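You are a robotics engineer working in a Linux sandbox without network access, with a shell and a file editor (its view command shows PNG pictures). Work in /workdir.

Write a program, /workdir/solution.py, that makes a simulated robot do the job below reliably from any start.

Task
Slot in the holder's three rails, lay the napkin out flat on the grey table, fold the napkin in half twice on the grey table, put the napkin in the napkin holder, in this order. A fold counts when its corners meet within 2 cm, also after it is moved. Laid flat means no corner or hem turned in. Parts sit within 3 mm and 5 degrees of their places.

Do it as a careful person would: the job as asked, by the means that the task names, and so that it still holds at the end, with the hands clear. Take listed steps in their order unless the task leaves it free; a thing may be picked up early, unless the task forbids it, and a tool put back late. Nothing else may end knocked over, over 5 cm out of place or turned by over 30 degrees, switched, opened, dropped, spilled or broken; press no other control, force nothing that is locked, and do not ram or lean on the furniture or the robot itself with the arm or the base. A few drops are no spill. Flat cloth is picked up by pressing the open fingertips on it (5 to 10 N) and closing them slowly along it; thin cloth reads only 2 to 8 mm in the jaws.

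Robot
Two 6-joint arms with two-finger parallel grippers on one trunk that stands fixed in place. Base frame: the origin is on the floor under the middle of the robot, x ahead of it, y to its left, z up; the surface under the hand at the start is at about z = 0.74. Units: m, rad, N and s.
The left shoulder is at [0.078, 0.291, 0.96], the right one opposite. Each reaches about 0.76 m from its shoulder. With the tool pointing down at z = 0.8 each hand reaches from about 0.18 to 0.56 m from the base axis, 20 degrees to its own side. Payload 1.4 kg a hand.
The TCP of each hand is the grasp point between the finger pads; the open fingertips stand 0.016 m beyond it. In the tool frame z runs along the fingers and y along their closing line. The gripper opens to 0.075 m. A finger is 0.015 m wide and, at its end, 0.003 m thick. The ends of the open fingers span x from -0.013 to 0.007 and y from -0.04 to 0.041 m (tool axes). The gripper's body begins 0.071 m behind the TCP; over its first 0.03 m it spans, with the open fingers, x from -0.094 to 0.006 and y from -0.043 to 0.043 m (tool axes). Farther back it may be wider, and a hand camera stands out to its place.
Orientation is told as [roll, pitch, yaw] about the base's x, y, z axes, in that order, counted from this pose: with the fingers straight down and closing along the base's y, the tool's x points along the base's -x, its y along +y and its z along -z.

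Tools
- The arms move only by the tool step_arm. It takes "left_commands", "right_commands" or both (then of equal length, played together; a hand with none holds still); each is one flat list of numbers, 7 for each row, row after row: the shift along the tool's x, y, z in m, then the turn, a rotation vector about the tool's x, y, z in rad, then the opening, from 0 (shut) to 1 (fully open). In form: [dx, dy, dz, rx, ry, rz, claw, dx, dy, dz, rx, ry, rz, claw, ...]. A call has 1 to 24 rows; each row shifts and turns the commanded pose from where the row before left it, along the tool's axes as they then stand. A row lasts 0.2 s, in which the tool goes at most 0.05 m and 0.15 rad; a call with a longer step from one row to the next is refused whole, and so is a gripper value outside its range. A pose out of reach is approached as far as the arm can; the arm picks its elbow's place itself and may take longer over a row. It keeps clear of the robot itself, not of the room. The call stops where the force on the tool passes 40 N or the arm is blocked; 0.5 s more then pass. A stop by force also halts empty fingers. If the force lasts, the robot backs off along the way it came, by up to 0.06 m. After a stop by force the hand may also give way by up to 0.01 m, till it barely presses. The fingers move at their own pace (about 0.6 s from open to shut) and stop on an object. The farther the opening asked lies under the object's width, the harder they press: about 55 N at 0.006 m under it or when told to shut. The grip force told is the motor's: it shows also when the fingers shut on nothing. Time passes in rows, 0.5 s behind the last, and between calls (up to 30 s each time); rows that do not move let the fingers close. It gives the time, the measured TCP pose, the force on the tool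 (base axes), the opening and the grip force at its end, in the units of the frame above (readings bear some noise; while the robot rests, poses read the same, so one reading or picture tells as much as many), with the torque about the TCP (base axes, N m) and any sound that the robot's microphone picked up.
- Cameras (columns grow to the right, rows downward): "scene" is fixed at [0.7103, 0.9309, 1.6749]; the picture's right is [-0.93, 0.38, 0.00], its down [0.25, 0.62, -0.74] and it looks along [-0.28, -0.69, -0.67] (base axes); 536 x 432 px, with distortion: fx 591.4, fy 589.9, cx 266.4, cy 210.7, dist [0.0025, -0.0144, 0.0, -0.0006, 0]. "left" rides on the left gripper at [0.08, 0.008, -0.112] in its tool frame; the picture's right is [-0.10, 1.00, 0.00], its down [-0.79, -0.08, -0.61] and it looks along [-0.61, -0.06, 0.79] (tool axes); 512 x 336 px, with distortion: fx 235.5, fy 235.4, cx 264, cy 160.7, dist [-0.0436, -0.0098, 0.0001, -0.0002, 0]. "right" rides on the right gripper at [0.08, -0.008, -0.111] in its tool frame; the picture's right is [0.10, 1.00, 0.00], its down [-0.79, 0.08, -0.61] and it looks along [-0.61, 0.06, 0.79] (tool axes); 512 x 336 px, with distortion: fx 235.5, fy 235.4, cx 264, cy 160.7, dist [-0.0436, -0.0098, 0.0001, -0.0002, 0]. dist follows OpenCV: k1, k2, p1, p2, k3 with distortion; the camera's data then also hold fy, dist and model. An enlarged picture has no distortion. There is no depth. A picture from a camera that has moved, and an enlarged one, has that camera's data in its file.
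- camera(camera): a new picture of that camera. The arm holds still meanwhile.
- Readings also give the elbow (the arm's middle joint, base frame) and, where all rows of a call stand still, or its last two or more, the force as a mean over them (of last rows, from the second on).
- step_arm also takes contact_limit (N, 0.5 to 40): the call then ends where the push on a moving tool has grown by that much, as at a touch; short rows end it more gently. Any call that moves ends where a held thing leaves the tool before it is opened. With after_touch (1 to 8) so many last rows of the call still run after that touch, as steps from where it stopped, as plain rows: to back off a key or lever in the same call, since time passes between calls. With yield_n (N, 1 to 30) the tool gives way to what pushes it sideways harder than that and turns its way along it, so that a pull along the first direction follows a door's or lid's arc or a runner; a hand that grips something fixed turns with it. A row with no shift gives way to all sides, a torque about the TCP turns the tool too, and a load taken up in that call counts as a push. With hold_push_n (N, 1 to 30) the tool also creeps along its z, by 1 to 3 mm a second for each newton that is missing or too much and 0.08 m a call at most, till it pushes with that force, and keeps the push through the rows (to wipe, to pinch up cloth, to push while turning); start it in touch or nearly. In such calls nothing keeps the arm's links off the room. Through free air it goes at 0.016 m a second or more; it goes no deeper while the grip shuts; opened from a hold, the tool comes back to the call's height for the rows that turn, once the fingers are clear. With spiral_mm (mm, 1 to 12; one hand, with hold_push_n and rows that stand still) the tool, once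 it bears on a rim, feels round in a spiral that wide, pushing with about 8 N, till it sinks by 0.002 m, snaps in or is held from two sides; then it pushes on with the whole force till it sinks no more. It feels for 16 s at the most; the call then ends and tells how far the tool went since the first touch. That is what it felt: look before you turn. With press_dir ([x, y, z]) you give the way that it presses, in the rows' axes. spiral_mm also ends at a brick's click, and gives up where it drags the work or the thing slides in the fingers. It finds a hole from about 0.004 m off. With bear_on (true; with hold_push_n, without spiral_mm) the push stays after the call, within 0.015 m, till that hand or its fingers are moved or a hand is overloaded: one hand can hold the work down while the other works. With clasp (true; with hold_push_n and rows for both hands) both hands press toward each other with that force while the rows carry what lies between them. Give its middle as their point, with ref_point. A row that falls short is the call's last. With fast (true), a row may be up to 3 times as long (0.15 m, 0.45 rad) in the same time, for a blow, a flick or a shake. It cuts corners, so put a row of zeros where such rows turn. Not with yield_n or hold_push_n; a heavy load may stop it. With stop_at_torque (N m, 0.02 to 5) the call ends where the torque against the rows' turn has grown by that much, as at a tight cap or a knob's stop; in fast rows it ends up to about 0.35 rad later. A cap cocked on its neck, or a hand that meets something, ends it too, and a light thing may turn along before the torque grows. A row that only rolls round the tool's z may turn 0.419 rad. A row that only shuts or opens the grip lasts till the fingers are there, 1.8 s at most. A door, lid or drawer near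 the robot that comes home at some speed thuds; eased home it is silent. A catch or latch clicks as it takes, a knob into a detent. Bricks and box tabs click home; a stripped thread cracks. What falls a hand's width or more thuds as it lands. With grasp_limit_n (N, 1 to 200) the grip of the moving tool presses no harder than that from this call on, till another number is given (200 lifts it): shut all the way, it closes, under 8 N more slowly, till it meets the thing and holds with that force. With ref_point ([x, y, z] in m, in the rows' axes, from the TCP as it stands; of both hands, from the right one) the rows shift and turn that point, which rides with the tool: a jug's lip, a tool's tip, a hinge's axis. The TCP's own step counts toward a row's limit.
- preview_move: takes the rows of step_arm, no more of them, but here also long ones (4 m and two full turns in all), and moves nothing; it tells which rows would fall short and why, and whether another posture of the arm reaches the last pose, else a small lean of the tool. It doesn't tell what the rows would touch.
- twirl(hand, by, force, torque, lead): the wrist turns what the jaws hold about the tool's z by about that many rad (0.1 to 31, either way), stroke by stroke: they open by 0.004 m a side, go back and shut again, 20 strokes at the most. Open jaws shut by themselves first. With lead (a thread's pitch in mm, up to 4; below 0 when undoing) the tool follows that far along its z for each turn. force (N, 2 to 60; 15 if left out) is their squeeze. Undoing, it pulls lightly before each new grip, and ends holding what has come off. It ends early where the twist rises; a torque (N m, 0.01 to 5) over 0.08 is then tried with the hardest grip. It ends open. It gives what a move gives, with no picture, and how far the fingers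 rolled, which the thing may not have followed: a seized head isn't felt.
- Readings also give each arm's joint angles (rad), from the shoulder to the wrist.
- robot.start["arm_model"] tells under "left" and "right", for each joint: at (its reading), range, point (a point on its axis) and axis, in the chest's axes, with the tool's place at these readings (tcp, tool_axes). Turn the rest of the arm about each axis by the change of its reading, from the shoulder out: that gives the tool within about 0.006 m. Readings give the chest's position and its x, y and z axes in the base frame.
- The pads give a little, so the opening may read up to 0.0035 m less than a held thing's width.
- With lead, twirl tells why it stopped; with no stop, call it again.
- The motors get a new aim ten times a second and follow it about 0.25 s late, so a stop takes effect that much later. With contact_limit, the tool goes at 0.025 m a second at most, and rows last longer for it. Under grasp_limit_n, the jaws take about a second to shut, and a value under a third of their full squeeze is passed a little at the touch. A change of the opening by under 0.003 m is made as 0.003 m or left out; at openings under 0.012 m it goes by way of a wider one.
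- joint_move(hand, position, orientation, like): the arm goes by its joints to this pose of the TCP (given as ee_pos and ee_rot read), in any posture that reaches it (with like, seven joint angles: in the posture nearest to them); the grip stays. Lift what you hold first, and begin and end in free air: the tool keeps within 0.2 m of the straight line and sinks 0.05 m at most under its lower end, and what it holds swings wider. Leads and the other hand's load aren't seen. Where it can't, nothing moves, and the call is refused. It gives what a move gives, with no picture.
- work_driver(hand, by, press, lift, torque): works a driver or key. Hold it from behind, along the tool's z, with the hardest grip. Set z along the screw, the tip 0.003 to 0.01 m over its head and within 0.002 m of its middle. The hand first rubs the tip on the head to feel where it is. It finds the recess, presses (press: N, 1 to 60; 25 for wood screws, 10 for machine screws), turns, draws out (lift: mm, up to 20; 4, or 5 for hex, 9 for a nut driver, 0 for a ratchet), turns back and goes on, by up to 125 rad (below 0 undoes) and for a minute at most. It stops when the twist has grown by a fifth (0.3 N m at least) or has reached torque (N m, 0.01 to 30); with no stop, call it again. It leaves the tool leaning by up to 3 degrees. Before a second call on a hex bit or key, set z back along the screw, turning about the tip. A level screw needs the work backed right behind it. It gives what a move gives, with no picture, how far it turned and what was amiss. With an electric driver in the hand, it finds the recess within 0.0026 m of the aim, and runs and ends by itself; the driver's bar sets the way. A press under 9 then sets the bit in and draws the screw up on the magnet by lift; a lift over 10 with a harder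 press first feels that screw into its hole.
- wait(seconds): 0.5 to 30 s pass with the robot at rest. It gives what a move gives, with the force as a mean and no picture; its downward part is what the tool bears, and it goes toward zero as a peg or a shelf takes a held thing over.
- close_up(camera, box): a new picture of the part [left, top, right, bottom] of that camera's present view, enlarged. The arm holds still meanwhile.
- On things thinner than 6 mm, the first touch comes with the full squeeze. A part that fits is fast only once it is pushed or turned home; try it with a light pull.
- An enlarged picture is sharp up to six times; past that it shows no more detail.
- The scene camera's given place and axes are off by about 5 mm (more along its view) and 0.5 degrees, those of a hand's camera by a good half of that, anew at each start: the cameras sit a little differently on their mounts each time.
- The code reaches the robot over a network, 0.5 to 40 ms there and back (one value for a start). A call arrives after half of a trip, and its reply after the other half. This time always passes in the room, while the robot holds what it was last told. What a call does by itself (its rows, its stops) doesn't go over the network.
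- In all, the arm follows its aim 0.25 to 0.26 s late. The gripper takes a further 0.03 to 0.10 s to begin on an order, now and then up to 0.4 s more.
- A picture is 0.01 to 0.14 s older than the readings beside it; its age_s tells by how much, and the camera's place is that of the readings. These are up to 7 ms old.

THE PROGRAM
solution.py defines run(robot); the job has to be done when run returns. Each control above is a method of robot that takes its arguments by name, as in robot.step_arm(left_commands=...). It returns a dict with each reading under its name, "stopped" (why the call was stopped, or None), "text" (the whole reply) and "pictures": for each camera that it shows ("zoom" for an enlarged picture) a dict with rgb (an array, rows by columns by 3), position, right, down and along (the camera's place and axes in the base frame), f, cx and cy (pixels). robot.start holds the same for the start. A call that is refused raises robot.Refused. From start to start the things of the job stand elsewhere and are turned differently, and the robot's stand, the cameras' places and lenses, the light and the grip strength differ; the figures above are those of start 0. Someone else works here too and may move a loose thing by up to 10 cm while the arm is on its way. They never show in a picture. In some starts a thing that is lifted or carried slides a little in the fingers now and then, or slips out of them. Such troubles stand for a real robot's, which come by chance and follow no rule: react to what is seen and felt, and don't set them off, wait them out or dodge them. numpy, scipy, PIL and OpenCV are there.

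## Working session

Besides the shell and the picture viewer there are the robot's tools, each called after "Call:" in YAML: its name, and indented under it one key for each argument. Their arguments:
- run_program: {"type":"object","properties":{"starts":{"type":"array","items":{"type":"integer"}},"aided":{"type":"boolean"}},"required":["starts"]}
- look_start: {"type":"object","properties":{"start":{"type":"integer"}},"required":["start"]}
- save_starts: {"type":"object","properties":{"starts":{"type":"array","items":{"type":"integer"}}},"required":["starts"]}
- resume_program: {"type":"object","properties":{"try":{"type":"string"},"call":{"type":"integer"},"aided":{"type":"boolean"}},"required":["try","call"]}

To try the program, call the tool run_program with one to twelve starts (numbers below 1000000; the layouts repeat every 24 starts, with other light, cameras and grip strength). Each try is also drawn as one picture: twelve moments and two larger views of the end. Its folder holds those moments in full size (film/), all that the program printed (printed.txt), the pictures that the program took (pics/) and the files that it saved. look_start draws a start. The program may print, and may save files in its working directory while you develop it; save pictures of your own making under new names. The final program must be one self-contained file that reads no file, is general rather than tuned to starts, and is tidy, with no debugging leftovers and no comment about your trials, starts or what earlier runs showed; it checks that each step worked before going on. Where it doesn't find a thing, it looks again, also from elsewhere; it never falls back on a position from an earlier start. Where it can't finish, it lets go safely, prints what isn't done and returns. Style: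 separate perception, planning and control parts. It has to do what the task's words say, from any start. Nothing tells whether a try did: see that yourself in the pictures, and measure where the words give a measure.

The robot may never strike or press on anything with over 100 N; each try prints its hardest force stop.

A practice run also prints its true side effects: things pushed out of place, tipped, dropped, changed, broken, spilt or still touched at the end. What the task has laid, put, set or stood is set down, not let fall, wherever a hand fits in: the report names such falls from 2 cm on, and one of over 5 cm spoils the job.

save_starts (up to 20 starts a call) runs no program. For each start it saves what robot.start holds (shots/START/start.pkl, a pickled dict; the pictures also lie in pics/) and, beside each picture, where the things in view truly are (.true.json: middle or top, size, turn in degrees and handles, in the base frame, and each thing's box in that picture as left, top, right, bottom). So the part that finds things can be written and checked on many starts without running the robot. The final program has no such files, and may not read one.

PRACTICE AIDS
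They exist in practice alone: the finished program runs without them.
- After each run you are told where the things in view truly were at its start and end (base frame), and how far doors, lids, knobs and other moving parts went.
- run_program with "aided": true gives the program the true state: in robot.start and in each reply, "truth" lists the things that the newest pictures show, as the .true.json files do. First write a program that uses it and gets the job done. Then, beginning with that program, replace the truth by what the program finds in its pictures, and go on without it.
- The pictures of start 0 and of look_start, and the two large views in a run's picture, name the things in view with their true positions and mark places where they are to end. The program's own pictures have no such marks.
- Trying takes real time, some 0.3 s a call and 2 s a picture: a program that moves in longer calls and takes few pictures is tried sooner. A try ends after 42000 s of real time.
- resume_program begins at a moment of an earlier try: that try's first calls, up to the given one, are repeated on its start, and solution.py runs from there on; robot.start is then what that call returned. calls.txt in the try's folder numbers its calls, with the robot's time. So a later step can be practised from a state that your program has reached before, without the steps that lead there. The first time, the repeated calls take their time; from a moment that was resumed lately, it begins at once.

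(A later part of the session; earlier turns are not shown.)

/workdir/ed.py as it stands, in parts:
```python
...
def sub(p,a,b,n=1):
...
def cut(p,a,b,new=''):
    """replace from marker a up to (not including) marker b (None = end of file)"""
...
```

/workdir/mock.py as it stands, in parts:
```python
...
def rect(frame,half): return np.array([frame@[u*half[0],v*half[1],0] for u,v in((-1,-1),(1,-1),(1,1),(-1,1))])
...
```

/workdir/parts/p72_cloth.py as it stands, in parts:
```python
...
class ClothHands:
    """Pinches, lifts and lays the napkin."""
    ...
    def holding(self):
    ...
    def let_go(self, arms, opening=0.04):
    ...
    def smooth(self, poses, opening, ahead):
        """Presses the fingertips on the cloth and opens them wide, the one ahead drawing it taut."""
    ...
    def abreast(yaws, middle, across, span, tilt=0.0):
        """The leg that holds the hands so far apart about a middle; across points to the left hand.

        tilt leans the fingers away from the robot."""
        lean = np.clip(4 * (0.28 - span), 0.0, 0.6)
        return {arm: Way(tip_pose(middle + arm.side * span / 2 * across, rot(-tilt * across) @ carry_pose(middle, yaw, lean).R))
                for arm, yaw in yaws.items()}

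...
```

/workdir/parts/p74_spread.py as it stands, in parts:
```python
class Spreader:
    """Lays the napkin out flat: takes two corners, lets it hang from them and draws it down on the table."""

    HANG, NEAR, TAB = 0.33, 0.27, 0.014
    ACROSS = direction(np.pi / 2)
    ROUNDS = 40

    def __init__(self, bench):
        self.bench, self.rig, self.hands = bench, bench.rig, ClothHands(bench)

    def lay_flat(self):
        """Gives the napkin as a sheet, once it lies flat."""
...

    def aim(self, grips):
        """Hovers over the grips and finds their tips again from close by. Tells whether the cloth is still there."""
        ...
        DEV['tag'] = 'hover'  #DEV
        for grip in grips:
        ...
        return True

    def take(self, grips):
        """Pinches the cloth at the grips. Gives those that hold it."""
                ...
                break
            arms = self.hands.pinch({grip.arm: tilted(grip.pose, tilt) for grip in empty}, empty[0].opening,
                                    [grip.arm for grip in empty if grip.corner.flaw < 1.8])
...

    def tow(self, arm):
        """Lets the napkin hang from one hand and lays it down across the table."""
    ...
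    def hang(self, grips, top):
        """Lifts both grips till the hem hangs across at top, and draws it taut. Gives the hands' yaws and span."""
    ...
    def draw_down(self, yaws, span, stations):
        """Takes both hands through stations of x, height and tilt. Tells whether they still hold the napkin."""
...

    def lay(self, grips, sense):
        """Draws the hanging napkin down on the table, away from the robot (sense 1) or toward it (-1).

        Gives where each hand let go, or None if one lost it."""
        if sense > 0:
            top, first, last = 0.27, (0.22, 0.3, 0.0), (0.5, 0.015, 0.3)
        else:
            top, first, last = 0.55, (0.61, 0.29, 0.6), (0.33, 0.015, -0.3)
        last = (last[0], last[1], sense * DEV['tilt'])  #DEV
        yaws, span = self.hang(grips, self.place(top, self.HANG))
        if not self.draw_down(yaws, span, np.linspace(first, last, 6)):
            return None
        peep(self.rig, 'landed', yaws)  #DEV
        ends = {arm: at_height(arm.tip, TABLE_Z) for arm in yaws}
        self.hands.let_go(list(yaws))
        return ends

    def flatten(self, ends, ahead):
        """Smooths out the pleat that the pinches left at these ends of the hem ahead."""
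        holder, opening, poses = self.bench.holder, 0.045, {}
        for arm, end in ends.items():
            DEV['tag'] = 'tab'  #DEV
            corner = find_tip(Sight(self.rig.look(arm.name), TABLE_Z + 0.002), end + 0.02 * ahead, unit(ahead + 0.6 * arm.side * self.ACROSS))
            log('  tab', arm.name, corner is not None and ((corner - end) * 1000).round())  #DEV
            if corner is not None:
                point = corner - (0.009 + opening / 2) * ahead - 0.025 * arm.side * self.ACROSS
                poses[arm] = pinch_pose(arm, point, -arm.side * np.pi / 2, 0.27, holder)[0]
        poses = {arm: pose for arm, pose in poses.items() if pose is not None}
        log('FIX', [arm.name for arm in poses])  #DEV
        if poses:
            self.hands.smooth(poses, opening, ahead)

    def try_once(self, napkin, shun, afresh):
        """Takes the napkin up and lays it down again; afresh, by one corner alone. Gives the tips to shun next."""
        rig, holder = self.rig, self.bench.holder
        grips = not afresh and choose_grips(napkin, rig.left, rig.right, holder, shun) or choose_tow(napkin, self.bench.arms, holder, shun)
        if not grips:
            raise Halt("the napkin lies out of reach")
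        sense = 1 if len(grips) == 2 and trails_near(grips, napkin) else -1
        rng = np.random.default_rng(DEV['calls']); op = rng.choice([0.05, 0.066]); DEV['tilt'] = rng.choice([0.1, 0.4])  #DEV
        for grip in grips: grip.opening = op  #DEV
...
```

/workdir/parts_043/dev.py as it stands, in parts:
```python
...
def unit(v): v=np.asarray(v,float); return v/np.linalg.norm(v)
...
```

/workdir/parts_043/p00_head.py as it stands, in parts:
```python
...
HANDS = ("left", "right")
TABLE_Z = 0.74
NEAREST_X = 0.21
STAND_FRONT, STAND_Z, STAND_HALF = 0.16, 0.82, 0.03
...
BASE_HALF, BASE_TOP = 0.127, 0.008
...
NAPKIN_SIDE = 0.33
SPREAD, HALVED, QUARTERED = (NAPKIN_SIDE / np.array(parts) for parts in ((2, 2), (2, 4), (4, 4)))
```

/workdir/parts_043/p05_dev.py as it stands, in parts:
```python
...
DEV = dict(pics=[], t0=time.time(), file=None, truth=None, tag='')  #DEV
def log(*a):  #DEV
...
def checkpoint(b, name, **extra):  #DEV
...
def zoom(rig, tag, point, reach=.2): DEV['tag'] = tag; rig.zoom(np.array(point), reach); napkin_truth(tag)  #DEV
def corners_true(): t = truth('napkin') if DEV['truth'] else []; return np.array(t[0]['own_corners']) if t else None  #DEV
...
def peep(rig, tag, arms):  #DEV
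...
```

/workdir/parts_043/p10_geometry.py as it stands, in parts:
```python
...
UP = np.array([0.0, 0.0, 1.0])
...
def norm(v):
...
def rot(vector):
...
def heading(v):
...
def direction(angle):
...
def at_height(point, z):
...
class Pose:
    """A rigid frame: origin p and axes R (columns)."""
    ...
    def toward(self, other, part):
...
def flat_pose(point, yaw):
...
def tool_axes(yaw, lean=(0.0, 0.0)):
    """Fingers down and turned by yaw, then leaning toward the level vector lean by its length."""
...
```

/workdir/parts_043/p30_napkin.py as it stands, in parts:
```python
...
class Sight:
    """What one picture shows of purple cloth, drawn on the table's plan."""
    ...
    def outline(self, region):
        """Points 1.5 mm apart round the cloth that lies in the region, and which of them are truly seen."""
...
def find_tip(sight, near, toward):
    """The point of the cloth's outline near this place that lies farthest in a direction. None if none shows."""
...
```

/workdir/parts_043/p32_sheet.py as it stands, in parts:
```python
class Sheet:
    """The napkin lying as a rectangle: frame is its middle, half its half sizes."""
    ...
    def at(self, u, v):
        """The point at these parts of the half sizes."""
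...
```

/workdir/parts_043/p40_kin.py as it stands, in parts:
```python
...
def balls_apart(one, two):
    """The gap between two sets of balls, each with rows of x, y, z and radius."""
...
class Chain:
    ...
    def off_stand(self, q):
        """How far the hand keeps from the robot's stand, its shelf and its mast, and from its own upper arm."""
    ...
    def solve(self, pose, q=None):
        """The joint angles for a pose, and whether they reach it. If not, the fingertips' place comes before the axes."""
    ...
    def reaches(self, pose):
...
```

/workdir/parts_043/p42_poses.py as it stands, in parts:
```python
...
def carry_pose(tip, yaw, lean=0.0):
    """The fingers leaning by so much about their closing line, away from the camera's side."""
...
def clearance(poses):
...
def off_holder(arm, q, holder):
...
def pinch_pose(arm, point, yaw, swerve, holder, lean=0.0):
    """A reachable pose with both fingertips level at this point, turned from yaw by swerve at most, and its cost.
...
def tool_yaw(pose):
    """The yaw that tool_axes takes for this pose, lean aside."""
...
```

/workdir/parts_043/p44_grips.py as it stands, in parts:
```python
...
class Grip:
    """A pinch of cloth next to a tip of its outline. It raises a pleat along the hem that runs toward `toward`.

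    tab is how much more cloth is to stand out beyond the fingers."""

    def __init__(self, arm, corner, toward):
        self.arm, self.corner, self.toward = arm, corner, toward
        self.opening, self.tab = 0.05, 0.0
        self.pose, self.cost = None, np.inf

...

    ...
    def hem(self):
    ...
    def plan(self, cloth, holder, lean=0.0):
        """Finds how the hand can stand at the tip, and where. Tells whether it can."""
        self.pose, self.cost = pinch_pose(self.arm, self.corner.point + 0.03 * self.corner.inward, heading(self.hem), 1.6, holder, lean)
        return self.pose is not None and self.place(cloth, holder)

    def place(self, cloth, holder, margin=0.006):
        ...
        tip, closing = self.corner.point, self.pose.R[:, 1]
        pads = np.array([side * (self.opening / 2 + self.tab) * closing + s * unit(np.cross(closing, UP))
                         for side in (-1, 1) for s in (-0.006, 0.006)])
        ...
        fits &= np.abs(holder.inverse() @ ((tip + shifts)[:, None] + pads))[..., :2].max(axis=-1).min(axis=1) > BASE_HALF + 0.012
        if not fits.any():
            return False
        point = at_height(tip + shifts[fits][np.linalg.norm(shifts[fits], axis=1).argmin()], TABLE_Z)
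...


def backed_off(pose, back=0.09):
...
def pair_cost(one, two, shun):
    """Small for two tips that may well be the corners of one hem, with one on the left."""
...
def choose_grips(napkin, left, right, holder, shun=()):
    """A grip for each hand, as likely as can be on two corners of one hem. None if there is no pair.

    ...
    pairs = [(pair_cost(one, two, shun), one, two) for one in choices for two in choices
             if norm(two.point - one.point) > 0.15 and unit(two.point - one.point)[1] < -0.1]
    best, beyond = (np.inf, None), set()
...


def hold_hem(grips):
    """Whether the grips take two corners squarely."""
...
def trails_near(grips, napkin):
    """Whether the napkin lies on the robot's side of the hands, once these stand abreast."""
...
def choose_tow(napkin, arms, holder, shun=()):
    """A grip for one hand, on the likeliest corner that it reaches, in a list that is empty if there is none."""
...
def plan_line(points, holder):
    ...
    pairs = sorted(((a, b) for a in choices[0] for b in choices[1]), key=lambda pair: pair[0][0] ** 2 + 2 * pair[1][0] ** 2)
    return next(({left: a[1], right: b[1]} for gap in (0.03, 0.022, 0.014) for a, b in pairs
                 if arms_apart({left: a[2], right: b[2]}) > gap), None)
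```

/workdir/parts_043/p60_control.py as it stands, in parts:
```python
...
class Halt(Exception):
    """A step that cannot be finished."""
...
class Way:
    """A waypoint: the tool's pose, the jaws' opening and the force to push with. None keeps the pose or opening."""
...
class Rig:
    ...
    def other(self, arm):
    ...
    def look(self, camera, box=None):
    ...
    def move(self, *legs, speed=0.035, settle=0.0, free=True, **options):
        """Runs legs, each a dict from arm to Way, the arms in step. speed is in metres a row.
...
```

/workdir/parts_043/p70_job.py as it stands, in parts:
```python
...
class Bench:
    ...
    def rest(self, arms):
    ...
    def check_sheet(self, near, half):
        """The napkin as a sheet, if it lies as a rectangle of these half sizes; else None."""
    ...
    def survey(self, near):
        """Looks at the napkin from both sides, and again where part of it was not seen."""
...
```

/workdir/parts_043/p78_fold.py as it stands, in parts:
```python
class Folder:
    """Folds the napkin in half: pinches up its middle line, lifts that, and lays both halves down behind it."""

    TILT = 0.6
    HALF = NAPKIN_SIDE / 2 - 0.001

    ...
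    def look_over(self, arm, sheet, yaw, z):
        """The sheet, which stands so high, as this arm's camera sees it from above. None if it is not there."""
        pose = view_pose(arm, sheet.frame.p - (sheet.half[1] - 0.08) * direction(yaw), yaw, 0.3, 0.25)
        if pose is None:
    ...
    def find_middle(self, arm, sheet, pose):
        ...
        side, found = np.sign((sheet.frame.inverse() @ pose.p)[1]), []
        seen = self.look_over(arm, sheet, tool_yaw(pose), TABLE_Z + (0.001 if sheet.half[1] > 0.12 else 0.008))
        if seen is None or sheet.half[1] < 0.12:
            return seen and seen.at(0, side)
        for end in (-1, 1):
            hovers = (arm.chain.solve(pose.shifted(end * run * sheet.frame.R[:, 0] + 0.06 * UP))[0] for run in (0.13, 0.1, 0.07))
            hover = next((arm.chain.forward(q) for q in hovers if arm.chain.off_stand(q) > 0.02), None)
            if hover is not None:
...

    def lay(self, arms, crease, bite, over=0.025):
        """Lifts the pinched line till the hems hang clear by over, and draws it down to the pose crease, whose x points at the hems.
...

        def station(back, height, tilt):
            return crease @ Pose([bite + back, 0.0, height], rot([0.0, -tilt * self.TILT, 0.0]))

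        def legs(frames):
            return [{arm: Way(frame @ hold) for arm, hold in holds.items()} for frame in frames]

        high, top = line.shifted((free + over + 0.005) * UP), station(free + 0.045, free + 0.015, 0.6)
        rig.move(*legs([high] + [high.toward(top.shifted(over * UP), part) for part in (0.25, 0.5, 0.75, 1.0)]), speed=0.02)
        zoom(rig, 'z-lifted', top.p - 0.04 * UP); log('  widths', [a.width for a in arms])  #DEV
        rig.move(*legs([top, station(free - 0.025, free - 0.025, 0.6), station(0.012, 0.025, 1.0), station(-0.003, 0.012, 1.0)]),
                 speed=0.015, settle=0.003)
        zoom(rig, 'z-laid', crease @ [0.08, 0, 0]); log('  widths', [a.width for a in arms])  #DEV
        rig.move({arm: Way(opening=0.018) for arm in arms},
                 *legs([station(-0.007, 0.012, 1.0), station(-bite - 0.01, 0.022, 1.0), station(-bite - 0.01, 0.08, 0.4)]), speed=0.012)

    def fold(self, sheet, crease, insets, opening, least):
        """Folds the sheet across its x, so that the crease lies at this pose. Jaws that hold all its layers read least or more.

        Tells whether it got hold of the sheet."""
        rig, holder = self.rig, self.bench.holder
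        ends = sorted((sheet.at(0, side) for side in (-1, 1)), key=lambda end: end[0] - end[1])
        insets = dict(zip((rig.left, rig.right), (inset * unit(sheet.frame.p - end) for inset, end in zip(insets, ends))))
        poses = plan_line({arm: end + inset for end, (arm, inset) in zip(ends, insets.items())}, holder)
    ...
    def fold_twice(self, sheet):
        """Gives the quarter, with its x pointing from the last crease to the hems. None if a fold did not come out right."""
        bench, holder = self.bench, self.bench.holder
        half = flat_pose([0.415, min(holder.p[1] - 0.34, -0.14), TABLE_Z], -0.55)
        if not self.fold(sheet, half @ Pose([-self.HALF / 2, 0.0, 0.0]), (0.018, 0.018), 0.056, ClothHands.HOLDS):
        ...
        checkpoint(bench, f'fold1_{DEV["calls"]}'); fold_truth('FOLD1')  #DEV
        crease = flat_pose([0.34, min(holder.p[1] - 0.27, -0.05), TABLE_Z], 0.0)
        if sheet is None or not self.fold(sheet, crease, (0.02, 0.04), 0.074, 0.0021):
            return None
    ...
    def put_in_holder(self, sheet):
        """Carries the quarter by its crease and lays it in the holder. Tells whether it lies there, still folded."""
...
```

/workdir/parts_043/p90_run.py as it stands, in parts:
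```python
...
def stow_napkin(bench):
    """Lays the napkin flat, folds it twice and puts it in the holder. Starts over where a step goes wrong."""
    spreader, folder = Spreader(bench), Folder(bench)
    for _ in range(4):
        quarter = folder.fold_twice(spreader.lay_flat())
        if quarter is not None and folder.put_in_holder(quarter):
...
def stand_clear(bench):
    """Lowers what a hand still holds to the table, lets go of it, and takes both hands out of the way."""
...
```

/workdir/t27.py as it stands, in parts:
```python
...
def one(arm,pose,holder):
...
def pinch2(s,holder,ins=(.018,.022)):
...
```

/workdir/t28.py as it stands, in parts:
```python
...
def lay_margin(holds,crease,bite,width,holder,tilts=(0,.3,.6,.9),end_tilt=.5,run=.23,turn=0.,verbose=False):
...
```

```bash
cd /workdir && cat > t29.py <<'E'
from t28 import *
fm=lambda r:f'{r[0]*1000:.0f}/t{r[1]:.1f}/w{r[2]}'
for H in ((.49,.105),(.54,.155),(.44,.155),(.54,.305)):
    holder=flat_pose([*H,TABLE_Z],0); print(H)
    for yaw in (-.4,-.5):
      for turn in (.3,.5):
        for x,y in ((.42,min(H[1]-.335,-.14)),):
            holds={L:carry_pose([0,.147,0],-np.pi/2,.15),R:carry_pose([0,-.147,0],np.pi/2,0)}
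            print('  F1',yaw,turn,x,round(y,3),*map(fm,lay_margin(holds,flat_pose([x,y,TABLE_Z],yaw)@Pose([-.082,0,0]),.028,.33,holder,turn=turn,tilts=(.5,.7,.9))[1]))
    for d in ((0,0,0),(.015,0,0),(-.015,0,0),(0,-.015,0),(0,0,.1)):
        s=Sheet(flat_pose([x+d[0],y+d[1],TABLE_Z],-.5+d[2]),(.0825,.165)); print('  P2',d,{k:np.round(v,3).tolist() for k,v in pinch2(s,holder).items() if k=='Loi'})
    for ll,lr in ((.6,.3),(.65,.2)):
      holds={L:carry_pose([0,.0645,0],-np.pi/2,ll),R:carry_pose([0,-.0605,0],-np.pi/2,-lr)}
      for yaw in (1.07,.8,.5,.2):
        o=[]
        for h in (.06,.1,.13,.16):
            best=[]
            for t in (0,.3,.6):
                f=flat_pose([x,y,TABLE_Z],yaw)@Pose([0,0,h],rot([0,-t,0])); r=[one(arm,f@hold,holder) for arm,hold in holds.items()]
                v=np.r_[r[0][0],r[1][0],balls_apart(r[0][1],r[1][1])-.025]; best.append(f'{v.min()*1000:.0f}')
            o.append('/'.join(best))
        if H[1]<.11 or H[1]>.3: print('  lift',ll,lr,yaw,*o)
      print('  F2',*map(fm,lay_margin(holds,flat_pose([.34,min(H[1]-.31,-.16),TABLE_Z],.25),.037,.165,holder,run=.22,tilts=(.5,))[1]))
E
time python3 t29.py
```

```text
  cal chi 0.0 err [0. 0. 0.]
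  cal chi 0.0 err [0. 0. 0.]
(0.49, 0.105)
  F1 -0.4 0.3 0.42 -0.23 -3/t0.9/w0 31/t0.7/w4 7/t0.5/w4 15/t0.2/w2
  F1 -0.4 0.5 0.42 -0.23 0/t0.9/w0 34/t0.7/w4 7/t0.5/w4 15/t0.2/w2
  F1 -0.5 0.3 0.42 -0.23 -9/t0.9/w0 29/t0.7/w4 8/t0.5/w4 14/t0.2/w2
  F1 -0.5 0.5 0.42 -0.23 -3/t0.9/w0 31/t0.7/w4 8/t0.5/w4 14/t0.2/w2
  P2 (0, 0, 0) {'Loi': [0.019, 0.7, 0.2]}
  P2 (0.015, 0, 0) {'Loi': [0.019, 0.7, 0.2]}
  P2 (-0.015, 0, 0) {'Loi': [0.02, 0.6, 0.3]}
  P2 (0, -0.015, 0) {'Loi': [0.019, 0.7, 0.2]}
  P2 (0, 0, 0.1) {'Loi': [0.019, 0.7, 0.2]}
  lift 0.6 0.3 1.07 0/-2/-23 -9/-6/-26 -16/-13/-29 -25/-15/-33
  lift 0.6 0.3 0.8 24/24/16 8/24/11 -4/21/5 -13/12/-1
  lift 0.6 0.3 0.5 24/24/24 24/24/24 22/24/24 6/24/24
  lift 0.6 0.3 0.2 24/24/24 24/24/24 24/24/24 16/24/24
  F2 24/t0.5/w8 24/t0.5/w8 24/t0.5/w8 24/t0.5/w8
  lift 0.65 0.2 1.07 14/8/-17 9/1/-19 -4/-3/-22 -13/-8/-26
  lift 0.65 0.2 0.8 14/14/14 14/14/14 13/14/14 -3/14/10
  lift 0.65 0.2 0.5 14/14/14 14/14/14 14/14/14 14/14/14
  lift 0.65 0.2 0.2 14/14/14 14/14/14 14/14/14 14/14/14
  F2 14/t0.5/w8 14/t0.5/w8 14/t0.5/w8 14/t0.5/w8
(0.54, 0.155)
  F1 -0.4 0.3 0.42 -0.18 29/t0.9/w0 54/t0.5/w0 11/t0.5/w4 20/t0.2/w2
  F1 -0.4 0.5 0.42 -0.18 35/t0.9/w0 54/t0.0/w9 11/t0.5/w4 20/t0.2/w2
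  F1 -0.5 0.3 0.42 -0.18 20/t0.9/w0 45/t0.5/w0 12/t0.5/w5 14/t0.2/w2
  F1 -0.5 0.5 0.42 -0.18 29/t0.9/w0 53/t0.5/w0 12/t0.5/w5 14/t0.2/w2
  P2 (0, 0, 0) {'Loi': [0.019, 0.7, 0.2]}
  P2 (0.015, 0, 0) {'Loi': [0.019, 0.7, 0.2]}
  P2 (-0.015, 0, 0) {'Loi': [0.02, 0.6, 0.3]}
  P2 (0, -0.015, 0) {'Loi': [0.019, 0.7, 0.2]}
  P2 (0, 0, 0.1) {'Loi': [0.019, 0.7, 0.2]}
  F2 24/t0.5/w8 24/t0.5/w8 24/t0.5/w8 24/t0.2/w8
  F2 14/t0.5/w8 14/t0.5/w8 14/t0.5/w8 14/t0.2/w8
(0.44, 0.155)
  F1 -0.4 0.3 0.42 -0.18 29/t0.9/w0 54/t0.5/w0 11/t0.5/w4 15/t0.2/w2
  F1 -0.4 0.5 0.42 -0.18 35/t0.9/w0 54/t0.0/w9 11/t0.5/w4 15/t0.2/w2
  F1 -0.5 0.3 0.42 -0.18 20/t0.9/w0 45/t0.5/w0 12/t0.5/w5 14/t0.2/w2
  F1 -0.5 0.5 0.42 -0.18 29/t0.9/w0 53/t0.5/w0 12/t0.5/w5 14/t0.2/w2
  P2 (0, 0, 0) {'Loi': [0.019, 0.7, 0.2]}
  P2 (0.015, 0, 0) {'Loi': [0.019, 0.7, 0.2]}
  P2 (-0.015, 0, 0) {'Loi': [0.02, 0.6, 0.3]}
  P2 (0, -0.015, 0) {'Loi': [0.019, 0.7, 0.2]}
  P2 (0, 0, 0.1) {'Loi': [0.019, 0.7, 0.2]}
  F2 24/t0.5/w8 24/t0.5/w8 11/t0.5/w2 24/t0.2/w8
  F2 14/t0.5/w8 14/t0.5/w8 5/t0.5/w2 14/t0.2/w8
(0.54, 0.305)
  F1 -0.4 0.3 0.42 -0.14 54/t0.9/w0 59/t0.5/w4 17/t0.5/w4 26/t0.2/w4
  F1 -0.4 0.5 0.42 -0.14 58/t0.9/w4 62/t0.5/w4 17/t0.5/w4 26/t0.2/w4
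  F1 -0.5 0.3 0.42 -0.14 44/t0.9/w0 57/t0.5/w4 12/t0.5/w5 29/t0.2/w4
  F1 -0.5 0.5 0.42 -0.14 55/t0.9/w0 59/t0.5/w4 12/t0.5/w5 29/t0.2/w4
  P2 (0, 0, 0) {'Loi': [0.019, 0.7, 0.2]}
  P2 (0.015, 0, 0) {'Loi': [0.015, 0.7, 0.2]}
  P2 (-0.015, 0, 0) {'Loi': [0.02, 0.6, 0.3]}
  P2 (0, -0.015, 0) {'Loi': [0.019, 0.7, 0.2]}
  P2 (0, 0, 0.1) {'Loi': [0.019, 0.7, 0.2]}
  lift 0.6 0.3 1.07 -1/24/18 -9/24/24 -16/22/24 -25/5/15
  lift 0.6 0.3 0.8 24/24/24 15/24/24 0/24/24 -9/24/24
  lift 0.6 0.3 0.5 24/24/24 24/24/24 24/24/24 18/24/24
  lift 0.6 0.3 0.2 24/24/24 24/24/24 24/24/24 24/24/24
  F2 24/t0.5/w8 24/t0.5/w8 24/t0.5/w8 24/t0.2/w8
  lift 0.65 0.2 1.07 14/14/14 5/14/14 -5/14/14 -14/14/14
  lift 0.65 0.2 0.8 14/14/14 14/14/14 14/14/14 -1/14/14
  lift 0.65 0.2 0.5 14/14/14 14/14/14 14/14/14 14/14/14
  lift 0.65 0.2 0.2 14/14/14 14/14/14 14/14/14 14/14/14
  F2 14/t0.5/w8 14/t0.5/w8 14/t0.5/w8 14/t0.2/w8
real	0m3.727s
user	0m3.844s
sys	0m0.076s
```

```bash
cd /workdir && cp -r parts parts_049 && cat ed.py && cat > e3.py <<'E'
from ed import *
# ---- grips
sub('p44','''    """A pinch of cloth next to a tip of its outline. It raises a pleat along the hem that runs toward `toward`.

    tab is how much more cloth is to stand out beyond the fingers."""

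    def __init__(self, arm, corner, toward):
        self.arm, self.corner, self.toward = arm, corner, toward
        self.opening, self.tab = 0.05, 0.0
''','''    """A pinch of cloth next to a tip of its outline. It raises a pleat along the hem that runs toward `toward`."""

    OPENING, TAB = 0.066, 0.003

    def __init__(self, arm, corner, toward):
        self.arm, self.corner, self.toward = arm, corner, toward
''')
sub('p44','''        self.pose, self.cost = pinch_pose(self.arm, self.corner.point + 0.03 * self.corner.inward, heading(self.hem), 1.6, holder, lean)
''','''        facing = -1 if self.arm.side < 0 and self.hem[0] < -0.6 else 1
        self.pose, self.cost = pinch_pose(self.arm, self.corner.point + 0.04 * self.corner.inward, heading(facing * self.hem), 1.6,
                                          holder, facing * lean)
''')
sub('p44','side * (self.opening / 2 + self.tab) * closing','side * (self.OPENING / 2 + self.TAB) * closing')
sub('p44','''        if not fits.any():
''','''        fits &= ((tip + shifts)[:, None] + pads)[..., 0].min(axis=1) > holder.p[0] - TABLE_BEFORE + 0.005
        if not fits.any():
''')
sub('p44','and unit(two.point - one.point)[1] < -0.1]','and -3.0 < heading(two.point - one.point) < 0.2]')
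sub('p44','for gap in (0.03, 0.022, 0.014)','for gap in (0.042, 0.03, 0.02)')
sub('p00','TABLE_Z = 0.74\n','TABLE_Z, TABLE_BEFORE = 0.74, 0.29\n')
sub('p72','''rot(-tilt * across) @ carry_pose(middle, yaw, lean).R))
                for arm, yaw in yaws.items()}''','''
                                  rot(-tilt * across) @ tool_axes(yaw, -lean * arm.side * (across @ direction(yaw)) * direction(yaw))))
                for arm, yaw in yaws.items()}''')
sub('p72','span / 2 * across, \n','span / 2 * across,\n')
# ---- spreader
cut('p74','    HANG, NEAR, TAB','    def aim(','''    HANG, FREE = 0.32, NAPKIN_SIDE - Grip.OPENING - 0.009
    FULL_SPAN = 0.285
    ACROSS = direction(np.pi / 2)
    ROUNDS = 40

    def __init__(self, bench):
        self.bench, self.rig, self.hands = bench, bench.rig, ClothHands(bench)
        self.shun, self.turn_over, self.narrow = [], False, 0

    def lay_flat(self):
        """Gives the napkin as a sheet, once it lies flat."""
        bench, best, stale = self.bench, 0.0, 0
        for _ in range(self.ROUNDS):
            DEV['round'] = _  #DEV
            sheet = bench.check_sheet(self.middle, SPREAD)
            if sheet is not None:
                checkpoint(bench, f'flat_{DEV["calls"]}')  #DEV
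                return sheet
            DEV['tag'] = f'survey{_}'  #DEV
            napkin = bench.survey(self.middle)
            checkpoint(bench, f'round_{DEV["calls"]}')  #DEV
            if napkin is None or not napkin.found:
                raise Halt("the napkin was not found")
            share = napkin.area / NAPKIN_SIDE ** 2
            best, stale = (share, 0) if share > best + 0.04 else (best, stale + 1)
            log(f'AREA {share:.2f}')  #DEV
            afresh = stale > (3 if best < 0.75 else 9)
            self.try_once(napkin, afresh)
            best *= not afresh
        raise Halt("the napkin is not laid out flat")

    @property
    def near(self):
        """How far ahead the near hem is to lie, for the left hand to reach the far one."""
        return float(np.interp(self.bench.holder.p[1], (0.1, 0.2), (0.215, 0.26)))

    @property
    def middle(self):
        return self.place(self.near + NAPKIN_SIDE / 2, 0.0)

    def place(self, x, height, width=NAPKIN_SIDE):
        """The middle of a hem that lies across the table, beside the holder."""
        return np.array([x, min(self.bench.holder.p[1] - BASE_HALF - 0.04, 0.06) - max(width, NAPKIN_SIDE) / 2, TABLE_Z + height])

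''')
sub('p74','for grip in empty}, empty[0].opening,','for grip in empty}, Grip.OPENING,')
cut('p74','    def lay(self, grips, sense):',None,'''    def lay(self, grips, sense):
        """Draws the hanging napkin down on the table, away from the robot (sense 1) or toward it (-1).

        Gives where each hand let go, or None if one lost it."""
        if sense > 0:
            first, last, tilt = 0.205, self.near + self.FREE, 0.0
        else:
            first, last, tilt = self.near + 0.41, self.near + NAPKIN_SIDE - self.FREE, 0.8
        yaws, span = self.hang(grips, self.place(first + 0.08 * sense, self.HANG))
        touched = (last - sense * (self.FREE - 0.035), self.FREE - 0.015, 0.7 * tilt)
        stations = [(first, self.FREE + 0.035, tilt), (first, self.FREE + 0.015, tilt), *np.linspace(touched, (last, 0.015, 0.3 * sense), 5)]
        if not self.draw_down(yaws, span, stations):
            return None
        peep(self.rig, 'landed', yaws)  #DEV
        ends = {arm: at_height(arm.tip, TABLE_Z) for arm in yaws}
        self.hands.let_go(list(yaws))
        return ends

    def flatten(self, ends, ahead):
        """Smooths out the pleat that the pinches left at these ends of the hem ahead."""
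        holder, opening, poses = self.bench.holder, 0.045, {}
        for arm, end in ends.items():
            DEV['tag'] = 'tab'  #DEV
            corner = find_tip(Sight(self.rig.look(arm.name), TABLE_Z + 0.002), end + 0.02 * ahead, unit(ahead + 0.6 * arm.side * self.ACROSS))
            log('  tab', arm.name, corner is not None and ((corner - end) * 1000).round())  #DEV
            if corner is not None:
                point = corner - (0.012 + opening / 2) * ahead - 0.025 * arm.side * self.ACROSS
                poses[arm] = pinch_pose(arm, point, np.sign(tool_yaw(arm.goal)) * np.pi / 2, 0.27, holder)[0]
        poses = {arm: pose for arm, pose in poses.items() if pose is not None}
        log('FIX', [arm.name for arm in poses])  #DEV
        if poses:
            self.hands.smooth(poses, opening, ahead)

    def note_lay(self, ends, ahead):
        """Settles how the next round goes.

        A pinched hem keeps a curl toward its underside, and lands open only when that side comes up. So the hems are taken
        in turn, and every other round turns the napkin over. A side that stays folded in is taken as a hem."""
        span = norm(ends[self.rig.left] - ends[self.rig.right])
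        self.narrow = (self.narrow + 1) % 3 if 0.2 < span < self.FULL_SPAN else 0
        self.turn_over = not self.turn_over
        if self.narrow == 2:
            self.shun = [(ends[self.rig.right] + run * ahead, 3.0) for run in (0.02, -self.FREE)]
        else:
            self.shun = [(end + 0.02 * ahead, 2.0) for end in ends.values()]

    def try_once(self, napkin, afresh):
        """Takes the napkin up and lays it down again; afresh, by one corner alone."""
        rig, holder = self.rig, self.bench.holder
        grips = (not afresh and choose_grips(napkin, rig.left, rig.right, holder, self.shun)
                 or choose_tow(napkin, self.bench.arms, holder, self.shun))
        if not grips:
            raise Halt("the napkin lies out of reach")
        sense = 1 if len(grips) == 2 and trails_near(grips, napkin) != self.turn_over else -1
        DEV['peep'] = len(grips) == 2 and hold_hem(grips) and 'judge' in DEV and not self.turn_over  #DEV
        log('GRIPS', [(g.corner.point[:2].round(3).tolist(), round(g.corner.flaw, 1), round(float(g.cost), 2)) for g in grips], f"{'away' if sense > 0 else 'toward'}{'f' * self.turn_over}{'*' * (len(grips) == 2 and hold_hem(grips))}{'s' * (self.narrow == 2)}:{corner_ids(grips)}")  #DEV
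        self.bench.rest([rig.other(grips[0].arm)] if len(grips) == 1 else [])
        held = self.take(grips)
        ends = self.lay(held, sense) if len(held) == 2 else None
        if ends is not None:
            ahead = sense * direction(0.0)
            if not self.turn_over and self.FULL_SPAN < norm(ends[rig.left] - ends[rig.right]) < NAPKIN_SIDE:
                zoom(self.rig, 'z-let', self.middle, 0.22)  #DEV
                self.flatten(ends, ahead)
            self.note_lay(ends, ahead)
        elif self.hands.holding():
            log('TOW')  #DEV
            self.tow(self.hands.holding()[0])
            self.shun, self.turn_over, self.narrow = [], False, 0
        else:
            log('TAKE failed')  #DEV
            self.shun += [(grip.corner.point, 2.0) for grip in grips]
''')
open('parts/p05_dev.py','a').write('''def corner_ids(grips):  #DEV
    c = corners_true(); d = [np.linalg.norm((c - g.corner.point)[:, :2], axis=1) for g in grips] if c is not None else []  #DEV
    return ''.join(str(e.argmin()) if e.min() < .03 else 'abcd'[e.argmin()] if e.min() < .07 else '-' for e in d)  #DEV
''')
sub('p90','''    spreader, folder = Spreader(bench), Folder(bench)
''','''    folder = Folder(bench)
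''')
sub('p90','spreader.lay_flat()','Spreader(bench).lay_flat()')
# ---- folds
sub('p78','    TILT = 0.6\n','    TILT = 0.5\n')
sub('p78','''TABLE_Z + (0.001 if sheet.half[1] > 0.12 else 0.008))
        if seen is None or sheet.half[1] < 0.12:
            return seen and seen.at(0, side)
''','''TABLE_Z + 0.002)
        if seen is None:
            return None
''')
sub('p78','if arm.chain.off_stand(q) > 0.02), None)','if arm.chain.off_stand(q) > 0.035), None)')
sub('p78','for run in (0.13, 0.1, 0.07))','for run in (0.13, 0.1, 0.07, 0.04))')
cut('p78','        def station(back','    def fold(self','''        def legs(frames):
            return [{arm: Way(frame @ hold) for arm, hold in holds.items()} for frame in frames]

        def station(back, height, tilt=self.TILT):
            frames = [crease @ Pose([bite + back, 0.0, height], rot([0.0, -tilt - more, 0.0])) for more in (0.0, 0.2, 0.4, 0.6)]
            return next((frame for frame in frames if back < 0.05 or all(arm.chain.reaches(frame @ hold) for arm, hold in holds.items())),
                        frames[-1])

        top = station(free + 0.095, free + 0.012)
        rising = [line.toward(top, part) for part in (0.0, 0.15, 0.4, 0.7, 1.0)]
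        heights = crease.p[2] + (free + over) * np.array([0.4, 0.7, 1.0, 1.0, 1.0])
        rig.move(*legs([Pose(at_height(frame.p, z), frame.R) for frame, z in zip(rising, heights)]), speed=0.02)
        zoom(rig, 'z-lifted', top.p - 0.04 * UP); log('  widths', [a.width for a in arms])  #DEV
        rig.move(*legs([top, station(free - 0.03, free - 0.02), station(0.012, 0.025), station(-0.003, 0.012)]), speed=0.015, settle=0.003)
        zoom(rig, 'z-laid', crease @ [0.08, 0, 0]); log('  widths', [a.width for a in arms])  #DEV
        rig.move({arm: Way(opening=0.018) for arm in arms},
                 *legs([station(-0.007, 0.012), station(-bite - 0.005, 0.02, 0.2), station(-bite, 0.08, 0.1)]), speed=0.012)

''')
sub('p78','bite, over=0.025):','bite, over=0.03):')
sub('p78','flat_pose([0.415, min(holder.p[1] - 0.34, -0.14), TABLE_Z], -0.55)','flat_pose([0.425, min(holder.p[1] - 0.335, -0.14), TABLE_Z], -0.55)')
sub('p78','crease = flat_pose([0.34, min(holder.p[1] - 0.27, -0.05), TABLE_Z], 0.0)','crease = flat_pose([0.34, min(holder.p[1] - 0.31, -0.16), TABLE_Z], 0.25)')
sub('p78','(0.02, 0.04), 0.074','(0.018, 0.022), 0.074')
sub('p78','sheet.frame.p - (sheet.half[1] - 0.08) * direction(yaw)','sheet.frame.p - (sheet.half[1] - 0.08) * direction(yaw)')
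E
python3 e3.py && cat > mock2.py <<'E'
from mock import *
for H in ((.54,.255),(.49,.105),(.44,.155)):
    m,b=bench(0,H); sp=Spreader(b); m.poly=rect(flat_pose(sp.middle,0),SPREAD); b.rest(b.arms); print('=====',H)
    def st(t): print('##',t,round(m.t),'gap %.3f stand %.3f'%(m.mingap,m.minstand)); m.mingap=m.minstand=1
    for k in range(5):
        if k==4: sp.shun=[(sp.middle+[s*.165,-.165,0],3) for s in (-1,1)]
        n=b.survey(sp.middle); sp.try_once(n,False); st(k)
    sheet=sp.lay_flat(); f=Folder(b); lay=f.lay; halves=[HALVED[::-1],QUARTERED,QUARTERED]
    def lay2(arms,crease,*a,**k): st('pre'); lay(arms,crease,*a,**k); st('lay'); m.poly=rect(crease@Pose([.082,0,0]),halves.pop(0))
    f.lay=lay2; q=f.fold_twice(sheet); print(f.put_in_holder(q)); stand_clear(b)
E
time python3 mock2.py | grep -v -E "slips|widths|pressed|stretch|cal chi|re-aim|SHEET|AREA|tab "
```

```text
import glob
def sub(p,a,b,n=1):
    p=glob.glob(f'/workdir/parts/{p}*.py')[0] if not p.endswith('.py') else p
    s=open(p).read(); assert s.count(a)>=1,(p,a); assert n==0 or s.count(a)==n,(p,a,s.count(a)); open(p,'w').write(s.replace(a,b))
def cut(p,a,b,new=''):
    """replace from marker a up to (not including) marker b (None = end of file)"""
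    p=glob.glob(f'/workdir/parts/{p}*.py')[0] if not p.endswith('.py') else p
    s=open(p).read(); i=s.index(a); j=len(s) if b is None else s.index(b,i+1); open(p,'w').write(s[:i]+new+s[j:])
===== (0.54, 0.255)
GRIPS [([0.262, 0.06], 0.4, 0.0), ([0.261, -0.271], 0.8, 0.0)] toward*:
HANG span 0.400 yaws [-1.57  1.54]
## 0 38 gap 0.100 stand 0.075
GRIPS [([0.589, 0.058], 0.4, 0.48), ([0.591, -0.273], 0.6, 0.0)] towardf*:
HANG span 0.400 yaws [-1.57  1.56]
## 1 69 gap 0.146 stand 0.155
GRIPS [([0.589, 0.058], 0.4, 0.48), ([0.591, -0.273], 0.6, 0.0)] away*:
HANG span 0.400 yaws [-1.57  1.56]
## 2 100 gap 0.130 stand 0.080
GRIPS [([0.261, 0.061], 0.7, 0.0), ([0.261, -0.273], 0.5, 0.0)] awayf*:
HANG span 0.400 yaws [-1.56  1.57]
## 3 132 gap 0.092 stand 0.080
GRIPS [([0.26, 0.061], 0.8, 0.0), ([0.261, -0.273], 0.5, 0.0)] toward*:
HANG span 0.400 yaws [-1.54  1.57]
## 4 165 gap 0.099 stand 0.086
  over left 475 [ 1.2 -1.5  0. ] 0.005 [330. 332.]
  corner left -1 134 [0.1 2.1 0. ]
  corner left 1 131 [ 1.4 -4.   0. ]
  over right 451 [ 1.2 -0.5  0. ] -0.006 [329. 330.]
  corner right -1 135 [-2.1 -1.9  0. ]
  corner right 1 132 [1.2 1.7 0. ]
FOLD {'left': [0.426, 0.043, 0.74, -1.57, 0.0], 'right': [0.425, -0.252, 0.74, 1.57, 0.0]}
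## pre 205 gap 0.095 stand 0.093
## lay 219 gap 0.100 stand 0.028
  over left 598 [-2.8 -3.1  0. ] -0.001 [331. 166.]
  corner left -1 135 [-3.3  0.6  0. ]
  corner left 1 132 [-5.3  1.3  0. ]
  over right 424 [-6.1 -3.5  0. ] 0.001 [330. 164.]
  corner right -1 120 [-6.7 -1.2  0. ]
  corner right 1 105 [-5.6 -3.5  0. ]
FOLD {'left': [0.369, -0.103, 0.74, -0.55, 0.6], 'right': [0.477, -0.172, 0.74, -0.55, 0.3]}
## pre 259 gap 0.045 stand 0.031
## lay 272 gap 0.055 stand 0.047
  over left 405 [-7.6 -7.3  0. ] 0.001 [160. 159.]
## pre 292 gap 0.061 stand 0.078
## lay 309 gap 0.175 stand 0.093
True
===== (0.49, 0.105)
GRIPS [([0.219, -0.061], 0.6, 0.0), ([0.217, -0.394], 0.7, 0.0)] toward*:
HANG span 0.400 yaws [-1.57  1.54]
## 0 36 gap 0.094 stand 0.042
GRIPS [([0.214, -0.063], 0.6, 0.0), ([0.218, -0.394], 0.5, 0.0)] awayf*:
HANG span 0.400 yaws [-1.55  1.56]
## 1 67 gap 0.093 stand 0.042
GRIPS [([0.217, -0.061], 0.5, 0.0), ([0.218, -0.394], 0.5, 0.0)] toward*:
HANG span 0.400 yaws [-1.55  1.56]
## 2 99 gap 0.093 stand 0.042
GRIPS [([0.214, -0.063], 0.6, 0.0), ([0.218, -0.394], 0.5, 0.0)] awayf*:
HANG span 0.400 yaws [-1.55  1.56]
## 3 130 gap 0.093 stand 0.042
GRIPS [([0.217, -0.061], 0.5, 0.0), ([0.218, -0.394], 0.5, 0.0)] toward*:
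HANG span 0.400 yaws [-1.55  1.56]
## 4 162 gap 0.093 stand 0.042
  over left 578 [ 1.1 -1.4  0. ] 0.005 [330. 332.]
  corner left -1 133 [0.7 1.9 0. ]
  corner left 1 130 [ 0.1 -3.4  0. ]
  over right 450 [-0.5 -1.1  0. ] -0.007 [329. 331.]
  corner right -1 133 [-2.2 -2.2  0. ]
  corner right 1 135 [ 1.8 -2.   0. ]
FOLD {'left': [0.383, -0.079, 0.74, -1.57, 0.1], 'right': [0.383, -0.376, 0.74, 1.57, 0.0]}
## pre 204 gap 0.108 stand 0.060
## lay 218 gap 0.112 stand 0.023
  over left 571 [-2.5 -1.7  0. ] -0.003 [330. 165.]
  corner left -1 134 [-5.6 -1.9  0. ]
  corner left 1 131 [-6.   1.6  0. ]
  over right 422 [-7.1 -4.1  0. ] 0.0 [330. 166.]
  corner right -1 115 [-7.1 -1.4  0. ]
  corner right 1 107 [-6.4 -3.6  0. ]
FOLD {'left': [0.369, -0.195, 0.74, -0.55, 0.6], 'right': [0.477, -0.262, 0.74, -0.55, 0.3]}
## pre 260 gap 0.048 stand 0.029
## lay 273 gap 0.052 stand 0.047
  over left 423 [-8.  -6.8  0. ] -0.0 [160. 160.]
## pre 294 gap 0.059 stand 0.079
## lay 310 gap 0.156 stand 0.093
True
===== (0.44, 0.155)
GRIPS [([0.242, -0.011], 0.4, 0.0), ([0.24, -0.344], 0.6, 0.0)] toward*:
HANG span 0.400 yaws [-1.6   1.58]
## 0 46 gap 0.094 stand 0.063
GRIPS [([0.237, -0.011], 0.6, 0.0), ([0.241, -0.345], 0.7, 0.0)] awayf*:
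HANG span 0.400 yaws [-1.58  1.57]
## 1 87 gap 0.086 stand 0.068
GRIPS [([0.243, -0.009], 0.6, 0.0), ([0.241, -0.345], 0.7, 0.0)] toward*:
HANG span 0.400 yaws [-1.59  1.57]
## 2 128 gap 0.094 stand 0.065
GRIPS [([0.237, -0.013], 0.5, 0.0), ([0.241, -0.345], 0.6, 0.0)] awayf*:
HANG span 0.400 yaws [-1.6   1.57]
## 3 168 gap 0.091 stand 0.066
GRIPS [([0.243, -0.009], 0.5, 0.0), ([0.241, -0.345], 0.6, 0.0)] toward*:
HANG span 0.400 yaws [-1.59  1.57]
## 4 211 gap 0.096 stand 0.069
  over left 512 [ 1.1 -1.1  0. ] 0.007 [330. 332.]
  corner left -1 133 [0.1 2.2 0. ]
  corner left 1 129 [-0.6 -4.   0. ]
  over right 430 [-0.5 -1.3  0. ] -0.008 [329. 331.]
  corner right -1 133 [-2.1 -2.2  0. ]
  corner right 1 132 [1.3 1.9 0. ]
FOLD {'left': [0.405, -0.029, 0.74, -1.57, 0.0], 'right': [0.405, -0.324, 0.74, 1.57, 0.0]}
## pre 256 gap 0.093 stand 0.079
## lay 270 gap 0.095 stand 0.022
  over left 510 [-2.3 -1.6  0. ] -0.002 [330. 165.]
  corner left -1 134 [-3.6  0.3  0. ]
  corner left 1 131 [-5.7  1.7  0. ]
  over right 407 [-6.6 -3.7  0. ] -0.001 [330. 165.]
  corner right -1 109 [-6.9 -1.6  0. ]
  corner right 1 100 [-5.9 -3.1  0. ]
FOLD {'left': [0.369, -0.144, 0.74, -0.55, 0.6], 'right': [0.477, -0.212, 0.74, -0.55, 0.3]}
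## pre 311 gap 0.049 stand 0.029
## lay 325 gap 0.059 stand 0.044
  over left 407 [-7.6 -7.2  0. ] -0.001 [160. 159.]
## pre 345 gap 0.069 stand 0.078
## lay 360 gap 0.178 stand 0.093
True
real	0m29.951s
user	0m29.910s
sys	0m0.539s
```

```bash
cd /workdir && cat > t30.py <<'E'
from mock import *
for H in ((.54,.255),(.49,.105),(.44,.155),(.54,.155),(.54,.205)):
    m,b=bench(0,H); sp=Spreader(b); m.poly=rect(flat_pose(sp.middle,0),SPREAD); b.rest(b.arms); n=b.survey(sp.middle); L,R=b.rig.left,b.rig.right
    C={('n' if c.point[0]<.4 else 'f')+('l' if c.point[1]>sp.middle[1] else 'r'):c for c in n.corners}; o=[]
    for a,c,t in ((L,'fl','fr'),(R,'fr','fl'),(L,'nl','fl'),(R,'fl','nl')):
        g=Grip(a,C[c],unit(C[t].point-C[c].point)); ok=g.plan(n.mask,b.holder); o.append(f'{a.name[0]}:{c}>{t} {ok} {g.cost:.2f}')
    print(H,C['fl'].point[:2],o)
    for y in (H[1]-.182,):
      for yaw in (-1.57,-1.3):
        print('   y',round(y,3),'yaw',yaw,[ (l,round(max([x for x in np.arange(.4,.62,.005) if L.chain.reaches(carry_pose([x,y,TABLE_Z],yaw,l))]+[0]),3), round(off_holder(L,L.chain.solve(carry_pose([.5,y,TABLE_Z],yaw,l))[0],b.holder),3)) for l in (.3,.4,.5,.6,.7)])
E
python3 t30.py | grep -v "cal chi"
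```

```text
(0.54, 0.255) [0.5927 0.0624] ['l:fl>fr True 0.48', 'r:fr>fl True 0.00', 'l:nl>fl True 0.00', 'r:fl>nl True 0.48']
   y 0.073 yaw -1.57 [(0.3, np.float64(0.555), 0.015), (0.4, np.float64(0.565), 0.008), (0.5, np.float64(0.575), 0.002), (0.6, np.float64(0.58), -0.005), (0.7, np.float64(0.59), -0.018)]
   y 0.073 yaw -1.3 [(0.3, np.float64(0.565), 0.015), (0.4, np.float64(0.58), 0.009), (0.5, np.float64(0.595), 0.003), (0.6, np.float64(0.61), -0.005), (0.7, np.float64(0.615), -0.018)]
(0.49, 0.105) [ 0.5507 -0.0593] ['l:fl>fr True 0.74', 'r:fr>fl True 0.00', 'l:nl>fl True 0.08', 'r:fl>nl True 0.08']
   y -0.077 yaw -1.57 [(0.3, np.float64(0.465), 0.011), (0.4, np.float64(0.49), 0.007), (0.5, np.float64(0.505), 0.002), (0.6, np.float64(0.525), -0.005), (0.7, np.float64(0.54), -0.018)]
   y -0.077 yaw -1.3 [(0.3, np.float64(0.475), 0.012), (0.4, np.float64(0.5), 0.009), (0.5, np.float64(0.525), 0.003), (0.6, np.float64(0.55), -0.005), (0.7, np.float64(0.57), -0.018)]
(0.44, 0.155) [ 0.5727 -0.0093] ['l:fl>fr True 0.61', 'r:fr>fl True 0.00', 'l:nl>fl True 0.08', 'r:fl>nl True 0.24']
   y -0.027 yaw -1.57 [(0.3, np.float64(0.505), 0.015), (0.4, np.float64(0.52), 0.008), (0.5, np.float64(0.535), 0.002), (0.6, np.float64(0.55), -0.005), (0.7, np.float64(0.56), -0.018)]
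   y -0.027 yaw -1.3 [(0.3, np.float64(0.51), 0.015), (0.4, np.float64(0.535), 0.009), (0.5, np.float64(0.555), 0.003), (0.6, np.float64(0.575), -0.005), (0.7, np.float64(0.595), -0.018)]
(0.54, 0.155) [ 0.5727 -0.0093] ['l:fl>fr True 0.61', 'r:fr>fl True 0.00', 'l:nl>fl True 0.08', 'r:fl>nl True 0.24']
   y -0.027 yaw -1.57 [(0.3, np.float64(0.505), 0.015), (0.4, np.float64(0.52), 0.008), (0.5, np.float64(0.535), 0.002), (0.6, np.float64(0.55), -0.005), (0.7, np.float64(0.56), -0.018)]
   y -0.027 yaw -1.3 [(0.3, np.float64(0.51), 0.015), (0.4, np.float64(0.535), 0.009), (0.5, np.float64(0.555), 0.003), (0.6, np.float64(0.575), -0.005), (0.7, np.float64(0.595), -0.018)]
(0.54, 0.205) [0.5927 0.0407] ['l:fl>fr True 0.61', 'r:fr>fl True 0.00', 'l:nl>fl True 0.00', 'r:fl>nl True 0.40']
   y 0.023 yaw -1.57 [(0.3, np.float64(0.535), 0.015), (0.4, np.float64(0.545), 0.008), (0.5, np.float64(0.555), 0.002), (0.6, np.float64(0.57), -0.005), (0.7, np.float64(0.575), -0.018)]
   y 0.023 yaw -1.3 [(0.3, np.float64(0.54), 0.015), (0.4, np.float64(0.56), 0.009), (0.5, np.float64(0.58), 0.003), (0.6, np.float64(0.595), -0.005), (0.7, np.float64(0.61), -0.018)]
```

```bash
cd /workdir && cat > t30.py <<'E'
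from mock import *
for H in ((.54,.255),(.49,.105)):
    m,b=bench(0,H); sp=Spreader(b); m.poly=rect(flat_pose(sp.middle,0),SPREAD); b.rest(b.arms); n=b.survey(sp.middle); L,R=b.rig.left,b.rig.right
    C={('n' if c.point[0]<.4 else 'f')+('l' if c.point[1]>sp.middle[1] else 'r'):c for c in n.corners}; o=[]
    print({(a,c):round(pair_cost(C[a],C[c],[]),2) for a,c in (('nl','nr'),('fl','fr'),('nl','fl'))})
    for lean in (0,.3,.6):
        G=[Grip(L,C['nl'],direction(0)),Grip(R,C['fl'],direction(np.pi))]; [g.plan(n.mask,b.holder,lean) for g in G]
        print(lean,[g.pose is not None and (g.point.round(3),round(tool_yaw(g.pose),2)) for g in G],all(g.pose is not None for g in G) and [clearance({g.arm: backed_off(g.pose, back) for g in G}) for back in (0.0, 0.09)])
E
python3 t30.py | grep -v "cal chi"
```

```text
{('nl', 'nr'): np.float64(2.2), ('fl', 'fr'): np.float64(2.2), ('nl', 'fl'): np.float64(2.81)}
0 [(array([0.276, 0.02 , 0.74 ]), 0.04), (array([0.581, 0.022, 0.74 ]), -0.04)] [0.023787075694461035, -0.007637852914303328]
0.3 [(array([0.276, 0.02 , 0.74 ]), 0.04), (array([0.581, 0.022, 0.74 ]), -0.04)] [0.023787075694461035, -0.007637852914303328]
0.6 [(array([0.276, 0.02 , 0.74 ]), 0.04), (array([0.581, 0.022, 0.74 ]), -0.04)] [0.023787075694461035, -0.007637852914303328]
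{('nl', 'nr'): np.float64(2.2), ('fl', 'fr'): np.float64(2.21), ('nl', 'fl'): np.float64(2.8)}
0 [(array([ 0.233, -0.101,  0.74 ]), 0.0), (array([ 0.541, -0.099,  0.74 ]), -0.0)] [0.032187018454771184, 0.010939646398071365]
0.3 [(array([ 0.233, -0.101,  0.74 ]), 0.0), (array([ 0.541, -0.099,  0.74 ]), -0.0)] [0.032187018454771184, 0.010939646398071365]
0.6 [(array([ 0.233, -0.101,  0.74 ]), 0.0), (array([ 0.541, -0.099,  0.74 ]), -0.0)] [0.032187018454771184, 0.010939646398071365]
```

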